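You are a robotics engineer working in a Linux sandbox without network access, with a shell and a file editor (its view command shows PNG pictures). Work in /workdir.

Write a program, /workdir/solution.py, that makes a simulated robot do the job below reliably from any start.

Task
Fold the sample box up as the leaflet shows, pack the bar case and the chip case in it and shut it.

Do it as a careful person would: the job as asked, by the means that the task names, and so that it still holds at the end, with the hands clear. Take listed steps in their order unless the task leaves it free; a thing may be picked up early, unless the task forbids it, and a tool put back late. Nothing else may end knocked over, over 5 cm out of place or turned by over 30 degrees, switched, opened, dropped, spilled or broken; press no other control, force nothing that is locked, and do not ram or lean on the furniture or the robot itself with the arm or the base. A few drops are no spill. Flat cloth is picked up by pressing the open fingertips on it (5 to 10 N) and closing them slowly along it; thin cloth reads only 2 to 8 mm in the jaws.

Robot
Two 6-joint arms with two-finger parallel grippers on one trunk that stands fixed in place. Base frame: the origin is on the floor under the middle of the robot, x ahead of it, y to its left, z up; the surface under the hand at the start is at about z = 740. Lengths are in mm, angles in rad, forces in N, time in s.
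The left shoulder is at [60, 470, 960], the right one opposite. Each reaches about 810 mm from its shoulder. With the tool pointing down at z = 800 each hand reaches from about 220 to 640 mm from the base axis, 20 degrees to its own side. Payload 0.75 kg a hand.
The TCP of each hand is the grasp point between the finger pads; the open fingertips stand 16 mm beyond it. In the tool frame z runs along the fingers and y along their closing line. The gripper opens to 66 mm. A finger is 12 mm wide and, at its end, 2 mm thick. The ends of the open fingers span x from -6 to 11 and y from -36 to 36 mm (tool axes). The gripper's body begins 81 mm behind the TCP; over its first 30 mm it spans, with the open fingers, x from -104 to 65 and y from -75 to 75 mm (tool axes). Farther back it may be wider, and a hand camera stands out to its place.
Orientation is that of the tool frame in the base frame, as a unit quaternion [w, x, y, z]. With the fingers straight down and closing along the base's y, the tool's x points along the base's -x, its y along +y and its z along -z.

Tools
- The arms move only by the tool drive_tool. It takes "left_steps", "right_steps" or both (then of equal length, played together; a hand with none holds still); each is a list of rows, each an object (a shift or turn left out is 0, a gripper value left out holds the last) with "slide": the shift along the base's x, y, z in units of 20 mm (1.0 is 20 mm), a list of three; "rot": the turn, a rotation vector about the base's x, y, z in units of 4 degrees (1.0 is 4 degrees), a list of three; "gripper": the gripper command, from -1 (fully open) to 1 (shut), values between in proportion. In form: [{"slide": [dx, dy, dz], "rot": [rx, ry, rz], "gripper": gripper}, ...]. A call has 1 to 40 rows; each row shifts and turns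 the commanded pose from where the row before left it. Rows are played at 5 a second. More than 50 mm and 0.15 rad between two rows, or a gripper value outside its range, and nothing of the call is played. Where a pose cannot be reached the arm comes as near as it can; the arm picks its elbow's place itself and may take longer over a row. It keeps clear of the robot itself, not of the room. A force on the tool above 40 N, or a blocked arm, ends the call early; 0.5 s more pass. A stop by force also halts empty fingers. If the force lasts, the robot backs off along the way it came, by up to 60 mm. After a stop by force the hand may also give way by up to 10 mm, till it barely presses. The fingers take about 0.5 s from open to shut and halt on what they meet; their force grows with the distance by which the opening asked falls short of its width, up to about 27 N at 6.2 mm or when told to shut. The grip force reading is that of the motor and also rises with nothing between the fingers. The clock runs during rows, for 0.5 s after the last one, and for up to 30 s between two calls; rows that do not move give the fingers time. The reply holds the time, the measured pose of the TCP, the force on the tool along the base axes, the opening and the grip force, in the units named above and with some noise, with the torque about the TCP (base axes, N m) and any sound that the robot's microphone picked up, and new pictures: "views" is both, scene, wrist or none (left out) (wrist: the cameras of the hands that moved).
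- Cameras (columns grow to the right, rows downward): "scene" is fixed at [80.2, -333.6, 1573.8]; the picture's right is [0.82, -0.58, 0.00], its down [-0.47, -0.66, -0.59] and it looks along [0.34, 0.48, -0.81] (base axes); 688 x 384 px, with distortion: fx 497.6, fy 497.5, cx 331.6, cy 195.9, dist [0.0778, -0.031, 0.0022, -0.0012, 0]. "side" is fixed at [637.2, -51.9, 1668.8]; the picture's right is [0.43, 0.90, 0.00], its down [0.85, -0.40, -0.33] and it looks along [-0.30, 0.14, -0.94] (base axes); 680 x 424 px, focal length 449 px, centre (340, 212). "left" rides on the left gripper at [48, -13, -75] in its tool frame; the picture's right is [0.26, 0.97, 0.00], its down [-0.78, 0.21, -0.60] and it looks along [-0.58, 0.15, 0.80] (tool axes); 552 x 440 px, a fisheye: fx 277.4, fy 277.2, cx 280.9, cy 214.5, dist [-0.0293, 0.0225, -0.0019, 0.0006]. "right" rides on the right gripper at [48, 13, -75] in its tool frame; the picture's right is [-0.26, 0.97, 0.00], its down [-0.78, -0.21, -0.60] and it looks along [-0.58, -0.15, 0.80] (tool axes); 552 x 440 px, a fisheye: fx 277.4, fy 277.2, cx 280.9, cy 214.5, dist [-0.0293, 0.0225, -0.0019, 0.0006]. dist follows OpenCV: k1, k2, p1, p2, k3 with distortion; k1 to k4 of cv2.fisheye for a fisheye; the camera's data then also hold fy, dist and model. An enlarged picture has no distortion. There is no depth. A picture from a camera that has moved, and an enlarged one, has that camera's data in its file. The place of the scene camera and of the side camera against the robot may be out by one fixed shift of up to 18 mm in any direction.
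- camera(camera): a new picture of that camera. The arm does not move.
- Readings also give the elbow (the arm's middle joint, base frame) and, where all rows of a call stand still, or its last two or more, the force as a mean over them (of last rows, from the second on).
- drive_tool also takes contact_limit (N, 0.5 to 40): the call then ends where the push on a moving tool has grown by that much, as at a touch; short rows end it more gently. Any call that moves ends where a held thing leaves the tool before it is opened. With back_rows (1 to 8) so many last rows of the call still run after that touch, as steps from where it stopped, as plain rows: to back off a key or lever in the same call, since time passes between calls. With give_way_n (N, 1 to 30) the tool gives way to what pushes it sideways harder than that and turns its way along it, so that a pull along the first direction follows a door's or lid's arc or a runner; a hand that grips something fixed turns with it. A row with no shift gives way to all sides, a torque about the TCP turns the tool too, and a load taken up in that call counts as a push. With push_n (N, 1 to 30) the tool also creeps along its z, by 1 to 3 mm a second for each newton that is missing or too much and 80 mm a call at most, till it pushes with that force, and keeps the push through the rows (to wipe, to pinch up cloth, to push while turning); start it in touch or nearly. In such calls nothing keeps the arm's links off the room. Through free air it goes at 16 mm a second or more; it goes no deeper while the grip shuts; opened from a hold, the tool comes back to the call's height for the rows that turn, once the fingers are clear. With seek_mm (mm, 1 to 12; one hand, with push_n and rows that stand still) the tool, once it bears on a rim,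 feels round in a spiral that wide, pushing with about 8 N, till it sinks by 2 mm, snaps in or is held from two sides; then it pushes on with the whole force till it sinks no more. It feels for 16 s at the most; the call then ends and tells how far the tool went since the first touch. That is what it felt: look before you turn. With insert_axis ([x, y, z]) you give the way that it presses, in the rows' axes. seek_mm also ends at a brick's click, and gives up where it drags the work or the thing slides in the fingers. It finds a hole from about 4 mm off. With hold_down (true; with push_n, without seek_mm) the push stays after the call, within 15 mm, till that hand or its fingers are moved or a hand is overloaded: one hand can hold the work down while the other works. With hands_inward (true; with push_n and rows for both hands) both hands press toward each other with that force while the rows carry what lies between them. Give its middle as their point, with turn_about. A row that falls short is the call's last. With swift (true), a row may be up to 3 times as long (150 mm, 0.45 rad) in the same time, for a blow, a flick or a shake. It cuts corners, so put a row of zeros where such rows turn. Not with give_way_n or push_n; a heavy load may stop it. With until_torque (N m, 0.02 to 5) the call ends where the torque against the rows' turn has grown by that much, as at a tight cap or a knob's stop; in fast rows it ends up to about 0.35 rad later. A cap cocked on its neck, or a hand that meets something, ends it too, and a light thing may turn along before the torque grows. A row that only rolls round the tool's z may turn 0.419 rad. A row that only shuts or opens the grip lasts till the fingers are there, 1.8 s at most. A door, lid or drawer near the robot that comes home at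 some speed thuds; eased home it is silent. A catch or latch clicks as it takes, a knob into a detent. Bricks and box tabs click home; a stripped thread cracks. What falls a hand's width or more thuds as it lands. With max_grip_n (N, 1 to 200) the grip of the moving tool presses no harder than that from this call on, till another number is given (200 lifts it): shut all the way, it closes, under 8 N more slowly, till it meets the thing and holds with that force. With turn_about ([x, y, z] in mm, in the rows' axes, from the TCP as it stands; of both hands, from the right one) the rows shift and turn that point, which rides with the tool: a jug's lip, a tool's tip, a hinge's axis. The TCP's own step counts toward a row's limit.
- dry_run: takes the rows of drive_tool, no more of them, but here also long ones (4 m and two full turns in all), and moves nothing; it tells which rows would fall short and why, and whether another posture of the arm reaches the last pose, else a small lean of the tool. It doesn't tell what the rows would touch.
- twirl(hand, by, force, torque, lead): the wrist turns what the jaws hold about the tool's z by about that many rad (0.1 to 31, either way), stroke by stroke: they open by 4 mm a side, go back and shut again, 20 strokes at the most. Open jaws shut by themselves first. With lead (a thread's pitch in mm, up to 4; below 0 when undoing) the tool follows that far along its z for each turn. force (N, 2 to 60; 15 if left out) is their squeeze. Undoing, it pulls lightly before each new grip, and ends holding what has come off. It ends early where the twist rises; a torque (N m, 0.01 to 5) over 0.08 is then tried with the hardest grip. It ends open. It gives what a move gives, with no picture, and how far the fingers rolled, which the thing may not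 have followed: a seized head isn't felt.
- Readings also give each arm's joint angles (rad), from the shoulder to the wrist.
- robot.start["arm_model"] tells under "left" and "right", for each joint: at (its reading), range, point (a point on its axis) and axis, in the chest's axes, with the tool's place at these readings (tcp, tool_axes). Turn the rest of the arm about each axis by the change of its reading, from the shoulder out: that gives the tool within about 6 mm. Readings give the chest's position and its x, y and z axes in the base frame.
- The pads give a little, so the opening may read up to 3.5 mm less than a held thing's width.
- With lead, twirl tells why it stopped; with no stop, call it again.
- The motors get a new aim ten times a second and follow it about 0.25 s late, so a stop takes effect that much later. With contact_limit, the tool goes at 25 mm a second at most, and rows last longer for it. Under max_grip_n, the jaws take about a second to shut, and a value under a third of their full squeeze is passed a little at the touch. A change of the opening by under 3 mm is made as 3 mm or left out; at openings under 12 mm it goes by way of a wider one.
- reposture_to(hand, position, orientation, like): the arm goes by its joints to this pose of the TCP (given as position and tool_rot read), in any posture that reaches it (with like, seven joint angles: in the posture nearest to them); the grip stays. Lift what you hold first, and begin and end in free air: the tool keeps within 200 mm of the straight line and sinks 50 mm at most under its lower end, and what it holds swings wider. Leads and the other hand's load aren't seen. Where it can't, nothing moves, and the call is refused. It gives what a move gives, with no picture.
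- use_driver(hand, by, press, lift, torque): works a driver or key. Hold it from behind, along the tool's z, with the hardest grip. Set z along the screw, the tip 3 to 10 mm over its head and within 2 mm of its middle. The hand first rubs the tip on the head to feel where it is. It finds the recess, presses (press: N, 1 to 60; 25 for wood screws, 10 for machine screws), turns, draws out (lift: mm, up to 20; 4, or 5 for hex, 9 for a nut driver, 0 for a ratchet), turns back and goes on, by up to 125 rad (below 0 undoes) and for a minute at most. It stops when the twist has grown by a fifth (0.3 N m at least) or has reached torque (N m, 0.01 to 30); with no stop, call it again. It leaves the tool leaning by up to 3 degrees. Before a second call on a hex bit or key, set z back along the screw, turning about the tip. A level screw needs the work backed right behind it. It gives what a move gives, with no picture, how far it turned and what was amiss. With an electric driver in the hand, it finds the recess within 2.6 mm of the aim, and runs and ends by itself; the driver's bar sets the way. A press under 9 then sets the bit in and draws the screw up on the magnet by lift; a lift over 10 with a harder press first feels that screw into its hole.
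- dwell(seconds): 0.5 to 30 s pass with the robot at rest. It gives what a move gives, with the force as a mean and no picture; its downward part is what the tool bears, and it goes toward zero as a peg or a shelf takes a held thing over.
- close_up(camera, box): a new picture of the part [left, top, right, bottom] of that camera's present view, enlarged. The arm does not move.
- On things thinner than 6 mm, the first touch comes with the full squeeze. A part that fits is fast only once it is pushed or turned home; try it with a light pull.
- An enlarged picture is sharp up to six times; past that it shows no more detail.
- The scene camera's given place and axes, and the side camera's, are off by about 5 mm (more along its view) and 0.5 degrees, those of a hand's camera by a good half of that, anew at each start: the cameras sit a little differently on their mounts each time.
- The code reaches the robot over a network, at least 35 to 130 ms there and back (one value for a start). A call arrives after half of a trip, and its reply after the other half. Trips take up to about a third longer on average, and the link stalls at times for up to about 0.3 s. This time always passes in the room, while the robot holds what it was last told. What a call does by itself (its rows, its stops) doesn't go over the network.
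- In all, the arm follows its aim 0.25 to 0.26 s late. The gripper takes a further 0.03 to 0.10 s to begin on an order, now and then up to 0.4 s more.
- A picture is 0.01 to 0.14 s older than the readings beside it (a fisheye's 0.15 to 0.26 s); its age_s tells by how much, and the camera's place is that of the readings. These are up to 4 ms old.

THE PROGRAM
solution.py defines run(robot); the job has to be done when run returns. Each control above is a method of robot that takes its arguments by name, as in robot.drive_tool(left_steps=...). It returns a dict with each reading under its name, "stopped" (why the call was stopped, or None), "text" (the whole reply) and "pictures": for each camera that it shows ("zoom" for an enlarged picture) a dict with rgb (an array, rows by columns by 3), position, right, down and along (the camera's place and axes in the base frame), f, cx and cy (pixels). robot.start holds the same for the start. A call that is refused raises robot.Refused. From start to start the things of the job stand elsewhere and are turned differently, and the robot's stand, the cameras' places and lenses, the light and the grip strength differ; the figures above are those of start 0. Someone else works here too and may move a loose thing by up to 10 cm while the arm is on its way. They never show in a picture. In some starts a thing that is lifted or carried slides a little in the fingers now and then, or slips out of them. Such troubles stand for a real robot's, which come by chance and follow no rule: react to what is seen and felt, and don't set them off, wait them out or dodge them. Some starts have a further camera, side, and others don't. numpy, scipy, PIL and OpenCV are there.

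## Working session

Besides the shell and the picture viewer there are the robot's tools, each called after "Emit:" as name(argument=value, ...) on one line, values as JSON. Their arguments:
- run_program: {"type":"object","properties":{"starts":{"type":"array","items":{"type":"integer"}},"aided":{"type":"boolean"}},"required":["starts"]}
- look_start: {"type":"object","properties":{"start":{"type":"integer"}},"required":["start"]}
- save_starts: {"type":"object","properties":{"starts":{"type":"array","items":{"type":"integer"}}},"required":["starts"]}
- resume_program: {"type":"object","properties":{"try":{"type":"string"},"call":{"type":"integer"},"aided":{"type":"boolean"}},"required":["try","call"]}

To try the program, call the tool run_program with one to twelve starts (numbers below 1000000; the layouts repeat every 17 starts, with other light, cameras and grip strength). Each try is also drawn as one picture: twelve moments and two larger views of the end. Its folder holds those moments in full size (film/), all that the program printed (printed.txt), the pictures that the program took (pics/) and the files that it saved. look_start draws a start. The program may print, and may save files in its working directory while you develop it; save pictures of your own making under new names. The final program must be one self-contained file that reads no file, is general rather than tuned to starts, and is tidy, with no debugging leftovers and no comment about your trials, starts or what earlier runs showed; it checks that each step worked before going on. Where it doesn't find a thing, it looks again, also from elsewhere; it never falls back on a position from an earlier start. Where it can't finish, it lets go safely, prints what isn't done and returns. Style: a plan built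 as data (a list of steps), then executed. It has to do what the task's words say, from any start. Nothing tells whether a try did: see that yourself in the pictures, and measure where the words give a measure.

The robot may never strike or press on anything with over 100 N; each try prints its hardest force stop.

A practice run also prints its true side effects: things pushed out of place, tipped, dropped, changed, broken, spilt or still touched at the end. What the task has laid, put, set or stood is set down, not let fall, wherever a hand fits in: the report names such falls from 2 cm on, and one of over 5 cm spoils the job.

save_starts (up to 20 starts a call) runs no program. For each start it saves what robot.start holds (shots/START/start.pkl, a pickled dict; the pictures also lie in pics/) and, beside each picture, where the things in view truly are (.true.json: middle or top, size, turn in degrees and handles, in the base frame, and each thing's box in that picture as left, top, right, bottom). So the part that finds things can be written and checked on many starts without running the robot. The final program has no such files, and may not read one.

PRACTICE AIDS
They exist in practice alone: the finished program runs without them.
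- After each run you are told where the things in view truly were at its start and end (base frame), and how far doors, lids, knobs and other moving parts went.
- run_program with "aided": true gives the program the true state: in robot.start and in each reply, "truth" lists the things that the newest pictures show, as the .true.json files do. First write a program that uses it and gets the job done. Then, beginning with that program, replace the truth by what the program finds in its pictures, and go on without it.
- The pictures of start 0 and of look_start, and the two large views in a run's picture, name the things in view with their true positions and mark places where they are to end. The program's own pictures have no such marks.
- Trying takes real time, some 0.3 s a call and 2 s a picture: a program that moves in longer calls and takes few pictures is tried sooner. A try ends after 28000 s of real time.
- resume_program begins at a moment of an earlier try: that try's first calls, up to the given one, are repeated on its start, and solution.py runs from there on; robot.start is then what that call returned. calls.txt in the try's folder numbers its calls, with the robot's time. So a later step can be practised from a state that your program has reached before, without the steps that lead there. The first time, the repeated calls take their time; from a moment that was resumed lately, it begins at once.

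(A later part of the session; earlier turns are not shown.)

```bash
cd /workdir; ls; wc -l src/*.py hooks.py
```

```text
__pycache__
a.png
b.png
build.py
c.png
cal.py
cal2.py
data.py
dev.py
ed.py
fake.py
hooks.py
job.py
job_053.py
kin.py
lib.py
lib_053.py
mont.py
pics
runs
shots
solution.py
src
start0
stiff.py
t.py
tv.py
vis.py
  168 src/1_geometry.py
  105 src/2_models.py
  240 src/3_sight.py
  178 src/4_moving.py
   89 src/5_tracking.py
  609 src/6_job.py
   98 hooks.py
 1487 total
```

```bash
cd /workdir; cat src/1_geometry.py src/2_models.py
```

```text
"""Fold the sample box as its leaflet shows, pack both cases in it and shut it.

Lengths are in mm and forces in N; angles are in degrees, but for the arms' joints.
The box frame has u across the box (away from the robot), v from the front wall to the lid
and z up from the table. The "back" hand is the one on the lid's side, the other is the "front" hand.
"""
import re
from collections import namedtuple

import cv2
import numpy as np
from scipy.linalg import block_diag
from scipy.spatial.transform import Rotation

TABLE = 740.0
HANDS = ('left', 'right')


class Trouble(Exception):
    """A step did not go as it should."""


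# ---------------------------------------------------------------- geometry

def vec(*parts):
    return np.array(parts, float)


def sin(angle):
    return np.sin(np.radians(angle))


def cos(angle):
    return np.cos(np.radians(angle))


def norm(v):
    return np.linalg.norm(v, axis=-1)


def unit(v):
    return v / np.maximum(norm(v), 1e-9)[..., None]


def rotation(rotvec):
    return Rotation.from_rotvec(rotvec).as_matrix()


def rotvec(matrix):
    return Rotation.from_matrix(matrix).as_rotvec()


def about(axis, angle):
    """The turn by an angle about a unit axis."""
    x, y, z = axis
    cross = np.array([[0, -z, y], [z, 0, -x], [-y, x, 0]], float)
    return np.eye(3) + sin(angle) * cross + (1 - cos(angle)) * cross @ cross


def rot_x(angle):
    return about((1, 0, 0), angle)


def rot_y(angle):
    return about((0, 1, 0), angle)


def rot_z(angle):
    return about((0, 0, 1), angle)


def tool_axes(along, closing):
    """Tool axes with the fingers along one direction and closing along another."""
    z = unit(along)
    y = unit(closing - z * (closing @ z))
    return np.column_stack([np.cross(y, z), y, z])


DOWN = tool_axes(vec(0, 0, -1), vec(0, 1, 0))


class Frame:
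    """A place on the table: its pose is x, y and yaw; mirror is -1 where its second axis is turned over."""

    def __init__(self, pose=(0, 0, 0), mirror=1):
        self.pose, self.mirror = vec(*pose), mirror

    def in_room(self, pose=None):
        """The frame's origin and axes."""
        x, y, yaw = self.pose if pose is None else pose
        return vec(x, y, TABLE), rot_z(yaw) * vec(1, self.mirror, 1)

    def at(self, point, axes, opening=None, finger=None):
        """The pose that brings the grip to a point, or else the fingertip that lies in the direction finger."""
        tips = vec(*point) - 3 * axes[:, 0]
        if finger is not None:
            tips -= opening / 2 * axes[:, 1] * np.sign(axes[:, 1] @ finger)
        return Pose(self, tips, axes, opening)


class Pose(namedtuple('Pose', 'frame tips axes opening')):
    """The middle between the fingertips and the tool's axes in a frame; an opening of None keeps the jaws."""

    def shifted(self, *shift):
        return self._replace(tips=self.tips + shift)

    def opened(self, opening):
        return self._replace(opening=opening)

    def in_room(self):
        origin, axes = self.frame.in_room()
        return origin + axes @ self.tips, axes @ self.axes * vec(1, self.frame.mirror, 1)


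class Arm:
    """Kinematics from the six moving joints to the middle between the fingertips."""
    JOINTS = [0, 1, 3, 4, 5, 6]

    def __init__(self, model, chest):
        self.zero = np.array(model['at'])[self.JOINTS]
        self.limits = np.array(model['range'])[self.JOINTS]
        self.points = np.array(model['point'])[self.JOINTS] + chest
        self.axes = unit(np.array(model['axis'])[self.JOINTS])
        self.tool = Rotation.from_matrix(np.array(model['tool_axes']).T).as_matrix()
        self.tips = np.array(model['tcp']) + chest + 16 * self.tool[:, 2]

    def forward(self, joints):
        """The tips' place, the tool's axes and the Jacobian (shift above, turn below)."""
        turn, shift, points, axes = np.eye(3), np.zeros(3), [], []
        for point, axis, angle in zip(self.points, self.axes, np.degrees(joints - self.zero)):
            points.append(turn @ point + shift)
            axes.append(turn @ axis)
            turn = turn @ about(axis, angle)
            shift = points[-1] - turn @ point
        tips, axes = turn @ self.tips + shift, np.array(axes)
        return tips, turn @ self.tool, np.vstack([np.cross(axes, tips - points).T, axes.T])

    def inverse(self, tips, axes, joints):
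        """The joints near the given ones that reach a pose."""
        joints = np.array(joints, float)
        for _ in range(40):
            place, turn, jacobian = self.forward(joints)
            error = np.r_[tips - place, 200 * rotvec(axes @ turn.T)]
            if np.abs(error).max() < 0.01:
                break
            jacobian[3:] *= 200
            step = np.linalg.solve(jacobian.T @ jacobian + 4 * np.eye(6), jacobian.T @ error)
            joints += step * min(1, 0.3 / np.abs(step).max())
        return joints

    def solve(self, tips, axes):
        """The joints that reach a pose in the working posture, elbow up."""
        joints = vec(0.8, 0.6, 1.5, 0, 1, 0)
        _, turn, jacobian = self.forward(joints)
        roll = np.arctan2(axes[:, 0] @ turn[:, 1], axes[:, 0] @ turn[:, 0])
        joints[5] = roll * np.sign(jacobian[3:, 5] @ turn[:, 2])
        joints = self.inverse(tips, axes, joints)
        joints[5] = (joints[5] + np.pi) % (2 * np.pi) - np.pi
        return joints

    def ease(self, tips, axes):
        """Above zero where a pose is clear of full stretch, a straight wrist and the joints' stops."""
        joints = self.solve(tips, axes)
        stretch = norm(tips - 216 * axes[:, 2] - self.points[1])
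        room = min((joints - self.limits[:, 0]).min(), (self.limits[:, 1] - joints).min())
        return min((590 - stretch) / 100, joints[4] - 0.3, 2 * room)


# ---------------------------------------------------------------- the things

Panel = namedtuple('Panel', 'parent hinge outward outline')
CARD = 3.0


def blank():
    """The flat blank's panels; those at +u are 'far', those at -u 'near'."""
    def both(*half):
        return [*half, *[(-u, v) for u, v in half[::-1]]]

    panels = {
        'base': Panel(None, None, None, both((71.5, -56.5), (71.5, 56.5))),
        'front wall': Panel('base', (0, -56.5), (0, -1), both((72, -114.3), (72, -56.5))),
        'wall top': Panel('front wall', (0, -114.3), (0, -1), both((68.5, -121.2), (68.5, -114.3))),
        'inner wall': Panel('wall top', (0, -121.2), (0, -1), both((66, -177.5), (68.5, -121.2))),
        'back wall': Panel('base', (0, 56.5), (0, 1), both((71.5, 56.5), (71.5, 114.6))),
        'lid': Panel('back wall', (0, 114.6), (0, 1), both((67.5, 114.6), (67.5, 217.4))),
        'flap': Panel('lid', (0, 217.4), (0, 1), both((62, 217.4), (50.5, 267.5)))}
    side = [(71.5, -53.3), (129.5, -53.3), (129.5, 53.3), (71.5, 53.3)]
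    ear = [(74.5, 53.3), (128, 53.3), (128, 93), (118, 113), (74.5, 113)]
    wing = [(66.7, 121), (76, 123), (87, 130), (98, 144), (108, 160), (117, 176), (117, 191), (66.7, 211)]
    tab = [(21, -177.5), (23, -180.3), (55, -180.3), (57, -177.5)]
    for name, s in (('far', 1), ('near', -1)):
        panels[f'{name} side'] = Panel('base', (s * 71.5, 0), (s, 0), side * vec(s, 1))
        panels[f'{name} wing'] = Panel('lid', (s * 66.7, 0), (s, 0), wing * vec(s, 1))
        panels[f'{name} tab'] = Panel('inner wall', (0, -177.5), (0, -1), tab * vec(s, 1))
        for end, e in (('back', 1), ('front', -1)):
            panels[f'{name} {end} ear'] = Panel(f'{name} side', (0, e * 53.3), (0, e), ear * vec(s, e))
    return panels


class Thing(Frame):
    """Convex slabs on hinges that lie on the table, and what is known of their pose.

    tint weighs a colour so that the thing comes out above a grey ground; hue bounds that share of
    its brightness. doubts tell by how much each crease may differ from its angle.
    """

    def __init__(self, name, panels, thickness, tint, hue):
        super().__init__(vec(400, 0, 0))
        self.name, self.panels, self.thickness, self.tint, self.hue = name, panels, thickness, tint, hue
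        self.angles = dict.fromkeys(panels, 0.0)
        self.doubts = dict.fromkeys(panels, 0.0)
        self.planes = np.tile(vec(0, 0, 1, 1e6), (len(panels), 10, 1))
        self.corners, samples = [], []
        for i, panel in enumerate(panels.values()):
            outline = np.c_[panel.outline, np.zeros(len(panel.outline))]
            faces = [vec(0, 0, s * thickness / 2) for s in (1, -1)]
            self.corners.append(np.vstack([outline + face for face in faces]))
            planes = [np.r_[unit(face), thickness / 2] for face in faces]
            for a, b in zip(outline, np.roll(outline, -1, 0)):
                normal = np.cross(unit(b - a), (0, 0, 1))
                normal *= np.sign(normal @ (a - outline.mean(0)))
                planes.append(np.r_[normal, normal @ a])
                edges = [(a + face, b + face) for face in faces] + [(a + faces[0], a + faces[1])]
                for start, end in edges:
                    count = int((norm(end - start) - 3) / 4)
                    for along in (np.arange(count) + 1) / (count + 1):
                        samples.append(np.r_[i, start + along * (end - start), unit(end - start)])
            self.planes[i, :len(planes)] = planes
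        samples = np.array(samples)
        self.owner, self.points, self.tangents = samples[:, 0].astype(int), samples[:, 1:4], samples[:, 4:]

    def placed(self, pose=None, angles=None):
        """For each panel the turn and the shift from the flat drawing to the robot's frame."""
        angles = {**self.angles, **(angles or {})}
        origin, axes = self.in_room(pose)
        found = {}
        for name, panel in self.panels.items():
            if panel.parent is None:
                found[name] = axes, origin + vec(0, 0, self.thickness / 2)
                continue
            turn, shift = found[panel.parent]
            fold, hinge = about((panel.outward[1], -panel.outward[0], 0), angles[name]), vec(*panel.hinge, 0)
            found[name] = turn @ fold, shift + turn @ (hinge - fold @ hinge)
        return np.array([f[0] for f in found.values()]), np.array([f[1] for f in found.values()])

    def edges(self, placed):
        """Points along all edges, and the edges' directions there."""
        turns, shifts = placed[0][self.owner], placed[1][self.owner]
        return np.einsum('nij,nj->ni', turns, self.points) + shifts, np.einsum('nij,nj->ni', turns, self.tangents)

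    def height(self):
        return self.edges(self.placed())[0][:, 2].max() - TABLE

    def depth(self, placed, eye, rays):
        """How far along each ray the thing is hit; infinite where it is missed."""
        normals = np.einsum('nij,nmj->nmi', placed[0], self.planes[..., :3])
        gaps = self.planes[..., 3] - np.einsum('nmi,ni->nm', normals, eye - placed[1])
        rates = (normals.reshape(-1, 3) @ rays.T).reshape(*gaps.shape, -1) + 1e-12
        hits = gaps[..., None] / rates
        enter, leave = np.where(rates < 0, hits, 0).max(1), np.where(rates > 0, hits, np.inf).min(1)
        return np.where(enter < leave, enter, np.inf).min(0)


def sample_box():
    return Thing('sample box', blank(), CARD, vec(1, 0, -1), (0.24, 1.0))


def case(name, length, width, tint):
    outline = [(-1, -1), (1, -1), (1, 1), (-1, 1)] * vec(length, width) / 2
    return Thing(name, {name: Panel(None, None, None, outline)}, 16.0, tint, (0.6, 3.0))
```

```bash
cd /workdir; cat src/3_sight.py src/4_moving.py
```

```text
# ---------------------------------------------------------------- seeing

def white_of(rgb):
    """The colour that a camera gives to the table, scaled to a mean of 1."""
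    pixels = cv2.GaussianBlur(rgb.astype(np.float32), (0, 0), 1.5).reshape(-1, 3) + 2
    light = pixels.mean(1)
    pixels = pixels[(light > np.percentile(light, 70)) & (pixels.max(1) < 252)]
    warmth = np.log(pixels[:, 0] / pixels[:, 2])
    white = np.median(pixels[np.abs(warmth - np.percentile(warmth, 30)) < 0.06], 0)
    return white / white.mean()


def sample(image, pixels, border=cv2.BORDER_CONSTANT):
    pixels = pixels.astype(np.float32)
    return cv2.remap(image, pixels[..., 0], pixels[..., 1], cv2.INTER_LINEAR, borderMode=border)


class View:
    """A picture with its camera's lens and pose."""

    def __init__(self, shot, white):
        self.shot, self.white = shot, white
        self.eye = np.array(shot['position'], float)
        self.axes = np.column_stack([shot['right'], shot['down'], shot['along']])
        self.colour = cv2.GaussianBlur(shot['rgb'].astype(np.float32), (0, 0), 0.7) / white.astype(np.float32)
        self.light = self.colour.mean(-1) + 4

    def project(self, points):
        shot = self.shot
        x, y, z = np.moveaxis((points - self.eye) @ self.axes, -1, 0)
        if shot.get('model') == 'fisheye':
            radius = np.maximum(np.hypot(x, y), 1e-9)
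            angle = np.minimum(np.arctan2(radius, z), 1.6)
            scale = angle * np.polyval([*shot['dist'][::-1], 1], angle ** 2) / radius
            x, y = x * scale, y * scale
        else:
            x, y = x / np.maximum(z, 1e-3), y / np.maximum(z, 1e-3)
            if shot.get('model'):
                k1, k2, p1, p2, k3 = shot['dist']
                square = np.minimum(x * x + y * y, 1.2)
                scale = np.polyval([k3, k2, k1, 1], square)
                x, y = (x * scale + 2 * p1 * x * y + p2 * (square + 2 * x * x),
                        y * scale + 2 * p2 * x * y + p1 * (square + 2 * y * y))
        pixels = np.stack([shot['cx'] + shot['f'] * x, shot['cy'] + shot.get('fy', shot['f']) * y], -1)
        return np.clip(pixels, -9999, 9999)

    def shows(self, pixels):
        return ((pixels > 3) & (pixels < vec(*self.light.shape[::-1]) - 4)).all(-1)

    def tinted(self, thing):
        return self.colour @ thing.tint.astype(np.float32)

    def evidence(self, thing):
        """1 where the thing's colour shows, -1 on bare ground, 0 on what is dark or of another colour."""
        smooth = cv2.GaussianBlur(self.colour, (0, 0), 1.0)
        light = smooth.mean(-1) + 4
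        share = smooth @ thing.tint.astype(np.float32) / light
        lit = np.percentile(light, 92)
        own = (share > thing.hue[0]) & (share < thing.hue[1]) & (light > 0.1 * lit)
        ground = (np.ptp(smooth, axis=-1) < 0.2 * light) & (light > 0.42 * lit)
        own = own.astype(np.uint8)
        cv2.drawContours(own, cv2.findContours(own, cv2.RETR_EXTERNAL, cv2.CHAIN_APPROX_SIMPLE)[0], -1, 1, cv2.FILLED)
        return np.where(own, 1, -1 * ground).astype(np.float32)


def locate(thing, views, yaws, reach, cell=4.0):
    """Search the table within reach of the thing's last place; return the best match (up to 1 a view) and its pose."""
    half = int((reach + 340) / cell)
    steps = np.arange(-half, half + 1) * cell
    ground = np.dstack([*np.meshgrid(thing.pose[0] + steps, thing.pose[1] + steps), np.full((len(steps),) * 2, TABLE)])
    plans = [sample(view.evidence(thing), view.project(ground)) for view in views]
    size = int(340 / cell)
    best = -np.inf, None
    for yaw in yaws:
        turns, shifts = thing.placed(vec(*thing.pose[:2], yaw))
        score, area = 0, 0
        for view, plan in zip(views, plans):
            shape = np.zeros((2 * size + 1,) * 2, np.uint8)
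            for corners, turn, shift in zip(thing.corners, turns, shifts):
                rays = corners @ turn.T + shift - view.eye
                cast = view.eye[:2] + rays[:, :2] * (TABLE - view.eye[2]) / np.minimum(rays[:, 2:], -10)
                cv2.fillConvexPoly(shape, cv2.convexHull(np.int32(16 * ((cast - thing.pose[:2]) / cell + size))), 1, shift=4)
            pattern = 2.0 * shape - cv2.dilate(shape, np.ones((7, 7), np.uint8))
            score = score + cv2.matchTemplate(plan, pattern.astype(np.float32), cv2.TM_CCORR)
            area += np.abs(pattern).sum() / len(views)
        row, column = np.unravel_index(score.argmax(), score.shape)
        if score[row, column] / area > best[0]:
            best = score[row, column] / area, vec(*(thing.pose[:2] + (vec(column, row) - half + size) * cell), yaw)
    return best


def scan(thing, view, crease):
    """The angle of a crease at which the thing best covers its colour; a hidden crease keeps its angle."""
    across, down = np.meshgrid(np.arange(-1.2, 1.2, 0.025), np.arange(-0.9, 0.9, 0.025))
    rays = np.dstack([np.sin(across) * np.cos(down), np.sin(down), np.cos(across) * np.cos(down)]).reshape(-1, 3)
    rays = rays @ view.axes.T
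    evidence = sample(view.evidence(thing), view.project(view.eye + rays)[None])[0]
    rays, evidence = rays[evidence != 0], evidence[evidence != 0]
    expected = thing.angles[crease]

    def score(angle):
        covered = np.isfinite(thing.depth(thing.placed(angles={crease: angle}), view.eye, rays))
        return evidence[covered].sum() - 0.3 * abs(angle - expected)

    return max([expected, *range(0, 130, 5)], key=score)


def visible_edges(thing, view, placed):
    """The edge samples in sight: their numbers, pixels, outward normals, and which of them face bare ground."""
    points, tangents = thing.edges(placed)
    pixels = view.project(points)
    seen = np.flatnonzero(view.shows(pixels))
    rays = points[seen] - view.eye
    seen = seen[thing.depth(placed, view.eye, rays) > 1 - 0.7 / norm(rays)]
    rays = unit(points[seen] - view.eye)
    aside = unit(np.cross(rays, tangents[seen]))
    free = [[np.isinf(thing.depth(placed, view.eye, rays + s * gap * aside)) for gap in (0.001, 0.012)] for s in (1, -1)]
    free = np.all(free, 1)
    aside[free[1]] *= -1
    along = unit(view.project(points[seen] + 0.1 * tangents[seen]) - pixels[seen])
    normals = along[:, ::-1] * vec(1, -1)
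    normals *= np.sign(((view.project(points[seen] + 0.1 * aside) - pixels[seen]) * normals).sum(1))[:, None]
    return seen, pixels[seen], normals, free[0] != free[1]


def strongest(steps, allowed, offsets, span):
    """For each profile the offset of its highest allowed step, and whether there is one."""
    score = np.where(allowed, steps, 0) * (1 - 0.5 * (offsets / span) ** 2)
    rows, best = np.arange(len(score)), np.clip(score.argmax(1), 1, len(offsets) - 2)
    before, peak, after = (steps[rows, best + k] for k in (-1, 0, 1))
    fine = np.clip(0.5 * (before - after) / np.minimum(before - 2 * peak + after, -1e-6), -1, 1)
    return offsets[best] + 0.5 * fine, score.max(1) > 2


def profiles(image, pixels, normals, span):
    """Across each edge sample: the offsets, the fall of the image there, and its values inside and outside."""
    offsets = np.arange(-span - 3, span + 3.1, 0.5)
    values = sample(image, pixels[:, None] + normals[:, None] * offsets[:, None], cv2.BORDER_REPLICATE)
    return offsets[6:-6], values[:, 4:-8] - values[:, 8:-4], values[:, :-12], values[:, 12:]


def outline_offsets(thing, view, pixels, normals, span):
    """How far outward of each pixel the thing's colour gives way to the ground, and where it does so at all."""
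    offsets, steps, inside, outside = profiles(view.tinted(thing), pixels, normals, span)
    _, _, light_inside, light_outside = profiles(view.light, pixels, normals, span)
    allowed = (inside > thing.hue[0] * light_inside) & (outside / light_outside < 0.55 * inside / light_inside)
    return strongest(steps, allowed & (light_outside > 0.75 * light_inside), offsets, span)


def robust_step(jacobian, offsets, found, span, weight, pull):
    """The change of the unknowns that best explains the edge offsets, and its information matrix."""
    step = np.zeros(len(pull))
    for turn in range(6):
        misfit = (offsets - jacobian @ step) / max(0.8, span / (2 + turn))
        weights = found / (1 + misfit ** 2) ** 2 / max(1, span / 4) ** 2
        information = jacobian.T @ (jacobian * weights[:, None]) + weight
        step = np.linalg.solve(information, jacobian.T @ (weights * offsets) + pull)
    return step, information


Fit = namedtuple('Fit', 'change covariance angles doubts found against')


def fit(thing, view, camera, covariance, first=np.zeros(3), spans=(24, 16, 10, 6, 4, 3, 3)):
    """Fit the thing's outline to a hand's picture.

    The unknowns are the change of its pose (3), of the arm's joint errors (6), of the camera's seat (3)
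    and of its doubtful creases. camera gives the camera's pose for such joint errors.
    """
    creases = [name for name, doubt in thing.doubts.items() if doubt]
    weight = np.linalg.inv(block_diag(covariance, np.diag([0.004 ** 2] * 3 + [thing.doubts[c] ** 2 for c in creases])))
    nudges = np.diag([0.05] * 3 + [1e-4] * 9 + [0.05] * len(creases))

    def pose_all(unknowns):
        view.eye, axes = camera(unknowns[3:9])
        view.axes = axes @ rotation(unknowns[9:12])
        angles = {c: thing.angles[c] + change for c, change in zip(creases, unknowns[12:])}
        return thing.placed(thing.pose + unknowns[:3], angles), angles

    unknowns = np.r_[first, np.zeros(len(weight) - 3)]
    for span in spans:
        seen, pixels, normals, outer = visible_edges(thing, view, pose_all(unknowns)[0])
        if outer.sum() < 12:
            return Fit(np.zeros(9), covariance, {}, {}, 0, 0)
        seen, pixels, normals = seen[outer], pixels[outer], normals[outer]
        offsets, found = outline_offsets(thing, view, pixels, normals, span)
        jacobian = np.empty((len(seen), len(unknowns)))
        for i, nudge in enumerate(nudges):
            points = thing.edges(pose_all(unknowns + nudge)[0])[0][seen]
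            jacobian[:, i] = ((view.project(points) - pixels) * normals).sum(1) / nudge[i]
        step, information = robust_step(jacobian, offsets, found, span, weight, -weight @ unknowns)
        unknowns += step
    found &= np.abs(offsets - jacobian @ step) < 2
    inside, outside = sample(view.evidence(thing), pixels + normals * vec(-5, 5)[:, None, None])
    against = ~found & ((inside < -0.5) | (outside > 0.5))
    covariance = np.linalg.inv(information)
    doubts = dict(zip(creases, np.sqrt(np.diag(covariance)[12:])))
    return Fit(unknowns[:9], covariance[:9, :9], pose_all(unknowns)[1], doubts, found.sum(), against.sum())


def finger_outline(opening, eye):
    """Points on both fingers' outlines as seen from eye, with the edges' directions and outward normals."""
    samples = []
    for s in (1, -1):
        corners = np.array([(x, s * (opening / 2 + y), -up) for up in (0, 45)
                            for low, high, inner, outer in [vec(-1.82, 8.02, 0.05, 1.9) + up * vec(-0.345, 0.208, 0.092, 0.407)]
                            for x, y in ((low, inner), (high, inner), (high, outer), (low, outer))])
        faces = [unit(np.cross(corners[(i + 1) % 4] - corners[i], corners[i + 4] - corners[i])) for i in range(4)]
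        faces = [face * np.sign(face @ (corners[i] - corners.mean(0))) for i, face in enumerate(faces)]
        edges = [(i, i + 4, faces[i - 1], faces[i], np.linspace(0.05, 1, 20)) for i in range(4)]
        edges += [(i, i + 1, faces[i], vec(0, 0, 1), np.linspace(0.15, 0.85, 8)) for i in (0, 2)]
        for a, b, face, other, shares in edges:
            if (face @ (eye - corners[a])) * (other @ (eye - corners[a])) < 0:
                run = corners[b] - corners[a]
                samples += [(corners[a] + share * run, unit(run), face + other) for share in shares]
    return np.moveaxis(np.array(samples), 1, 0)


def fit_seat(view, eye, axes, opening):
    """Where a hand's camera truly sits in the fingertips' frame, from the dark fingers in its picture."""
    points, tangents, outward = finger_outline(opening, eye)
    weight = np.diag(1 / vec(3, 3, 3, 0.005, 0.005, 0.005) ** 2)

    def project(unknowns, points):
        view.eye, view.axes = eye + unknowns[:3], rotation(unknowns[3:]) @ axes
        return view.project(points)

    unknowns = np.zeros(6)
    for span in (18, 12, 6, 3, 2):
        pixels = project(unknowns, points)
        normals = unit(view.project(points + 0.1 * tangents) - pixels)[:, ::-1] * vec(1, -1)
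        normals *= np.sign(((view.project(points + 0.1 * outward) - pixels) * normals).sum(1))[:, None]
        offsets, steps, inside, outside = profiles(-view.light, pixels, normals, span)
        offsets, found = strongest(steps, (outside < 1.7 * inside) & (steps > 8), offsets, span)
        jacobian = np.column_stack([((project(unknowns + nudge, points) - pixels) * normals).sum(1) / nudge.sum()
                                    for nudge in np.diag([0.05] * 3 + [5e-4] * 3)])
        unknowns += robust_step(jacobian, offsets, found, span, weight, -weight @ unknowns)[0]
    return unknowns


# ---------------------------------------------------------------- moving

ROOM = Frame()
ROW = 0.2


def row_between(start, end):
    """The row that takes the commanded pose of the fingertips toward an end, and the pose that it reaches."""
    grasp = [tips - 16 * axes[:, 2] for tips, axes in (start, end)]
    shift, turn = grasp[1] - grasp[0], rotvec(end[1] @ start[1].T)
    share = 1 / max(1, norm(shift) / 48, norm(turn) / 0.145)
    axes = rotation(share * turn) @ start[1]
    row = {'slide': (share * shift / 20).tolist(), 'rot': (np.degrees(share * turn) / 4).tolist()}
    return row, (grasp[0] + share * shift + 16 * axes[:, 2], axes)


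class Hand:
    """One arm, and the commands that bring its fingertips to a pose in spite of its soft joints."""
    LAG = vec(2.6, 18.8, 8, 2.6, 3.4, 3.3) / 1000           # rad by which friction holds a joint back
    STIFFNESS = vec(150, 300, 230, 70, 50, 15) * 1000       # N mm per rad
    SAG = vec(0, 35, -10, 0, 3, 0) / 1000                   # rad, and below per mm of the hand's lever
    SAG_BY_LEVER = vec(0, -80, -10, 50, 160, 0) / 1e6

    def __init__(self, rig, side):
        self.rig, self.side = rig, side
        self.arm = Arm(rig.reply['arm_model'][side], vec(*rig.reply['chest position']))
        self.own = Frame(mirror=1 if side == 'left' else -1)
        self.errors, self.sense, self.trim = np.zeros((3, 6))
        self.carrying = False
        self.halt()

    def halt(self):
        """Take the pose that is read as the one that is commanded, as the robot does at a stop."""
        self.sent, self.aimed = self.read(), self.joints()

    def read(self):
        w, *xyz = self.rig.reply[f'{self.side}_tool_rot']
        axes = Rotation.from_quat([*xyz, w]).as_matrix()
        return vec(*self.rig.reply[f'{self.side}_position']) + 16 * axes[:, 2], axes

    def joints(self):
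        return self.arm.inverse(*self.read(), vec(*self.rig.reply[f'{self.side}_joint angles'])[Arm.JOINTS])

    @property
    def width(self):
        return self.rig.reply[f'{self.side}_width']

    def aim(self):
        return self.arm.forward(self.aimed + self.errors)[:2]

    def here(self):
        tips, axes = self.aim()
        return Pose(ROOM, tips - vec(0, 0, TABLE), axes, None)

    def miss(self):
        """The shift and the turn from where the hand is to where it is meant to be."""
        (tips, axes), (true_tips, true_axes, _) = self.aim(), self.arm.forward(self.joints() + self.errors)
        return tips - true_tips, rotvec(axes @ true_axes.T)

    def ease(self, pose):
        return self.arm.ease(*pose.in_room())

    def command(self, joints, sense, push):
        """The pose to command for true joints that are reached in a sense while exerting a force."""
        _, axes, jacobian = self.arm.forward(joints)
        lever = -jacobian[2] - np.cross(jacobian[3:].T, -110 * axes[:, 2])[:, 2]
        give = self.SAG + self.SAG_BY_LEVER * lever + self.LAG * sense + jacobian[:3].T @ push / self.STIFFNESS
        tips, axes, _ = self.arm.forward(joints - self.errors + give)
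        return tips + self.trim[:3], rotation(self.trim[3:]) @ axes

    def work(self, *poses, speed=120, spin=32, push=(0, 0, 0), rest=0):
        """Pass through poses in straight lines, exerting a force given in their frame, then stand for some rows."""
        push = poses[0].frame.in_room()[1] @ vec(*push)
        (tips, axes), joints, commands = self.aim(), self.joints() + self.errors, []
        for pose in poses:
            end_tips, end_axes = pose.in_room()
            shift, turn = end_tips - tips, rotvec(end_axes @ axes.T)
            count = int(max(norm(shift) / speed, np.degrees(norm(turn)) / spin) / ROW - 1e-6) + 1
            for share in np.arange(1, count + 1) / count:
                change = self.arm.inverse(tips + share * shift, rotation(share * turn) @ axes, joints) - joints
                joints = joints + change
                sense = self.sense = np.where(np.abs(change) > 4e-4, np.sign(change), self.sense)
                if push.any():
                    strain = self.arm.forward(joints)[2][:3].T @ push / self.STIFFNESS
                    sense = np.where(np.abs(change) > 3e-3, sense, 0.7 * np.clip(2 * strain / self.LAG, -1, 1))
                commands.append((self.command(joints, sense, push), pose.opening))
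            tips, axes = end_tips, end_axes
        for row in range(rest):
            commands.append((self.command(joints, 0, push) if push.any() and row >= 2 else commands[-1][0], None))
        self.play(commands)
        self.aimed = joints - self.errors

    def play(self, commands):
        while commands:
            rows, sent = [], [self.sent]
            for target, opening in commands[:40]:
                row, reached = row_between(sent[-1], target)
                rows.append(row if opening is None else {**row, 'gripper': float(np.clip(1 - opening / 33, -1, 1))})
                sent.append(reached)
            reply = self.rig.call('drive_tool', **{f'{self.side}_steps': rows})
            stop, done = reply['stopped'], len(rows)
            if stop and 'left the tool' in stop and not self.carrying:
                row = re.search(r'row (\d+)', stop)
                done = int(row[1]) if row else done
                self.sent = sent[done]
                self.rig.take_up_commands()
            elif stop:
                for hand in self.rig.hands.values():
                    hand.halt()
                raise Trouble(stop.split(';')[0])
            elif 'out of reach' in reply['text']:
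                self.halt()
                raise Trouble(f'the {self.side} hand fell short')
            self.sent, commands = sent[done], commands[done:]

    def go(self, *poses, gain=1.0, **how):
        """Move through free air, and trim later commands by the miss."""
        self.work(*poses, **how)
        shift, turn = self.miss()
        self.trim += gain * np.r_[np.clip(shift, -8, 8), 0.5 * turn]

    def settle(self):
        for _ in range(3):
            if norm(self.miss()[0]) > 0.8:
                self.go(self.here(), gain=0.6)

    def travel(self, pose, speed=200):
        """Go straight to a pose, turning the tool the way that the joints allow."""
        (start, _), end = self.aim(), pose.in_room()
        first, last = self.aimed + self.errors, self.arm.solve(*end)
        count = int(np.abs(last - first).max() / 0.4) + 1
        way = [Pose(ROOM, start + share * (end[0] - start) - vec(0, 0, TABLE),
                    self.arm.forward(first + share * (last - first))[1], pose.opening)
               for share in np.arange(1, count) / count]
        self.go(*way, pose, speed=speed, rest=1)

    def jaws(self, opening, rest=3):
        self.work(self.here().opened(opening), rest=rest)

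    def rise(self, height, speed=120):
        here = self.here()
        if here.tips[2] < height - 1:
            self.work(here.shifted(0, 0, height - here.tips[2]), speed=speed)

    def back_off(self, distance):
        here = self.here()
        self.work(here.shifted(*-distance * here.axes[:, 2]), speed=80)


class Rig:
    """The robot, its latest readings and its two hands."""

    def __init__(self, robot):
        self.robot, self.reply, self.clicks = robot, robot.start, 0
        self.hands = {side: Hand(self, side) for side in HANDS}

    def call(self, name, **arguments):
        try:
            reply = getattr(self.robot, name)(**arguments)
        except self.robot.Refused as refusal:
            raise Trouble(f'{name} was refused: {refusal}') from refusal
        if 'left_position' in reply:
            self.reply = reply
        self.clicks += sum(line.count('click') for line in reply['text'].splitlines() if line.startswith('heard'))
        return reply

    def wait(self, seconds):
        self.call('dwell', seconds=seconds)

    def picture(self, camera):
        return self.call('camera', camera=camera)['pictures'][camera]

    def take_up_commands(self):
        """Command again what a harmless stop has reset."""
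        self.call('drive_tool', **{f'{side}_steps': [row_between(hand.read(), hand.sent)[0]]
                                   for side, hand in self.hands.items()})
```

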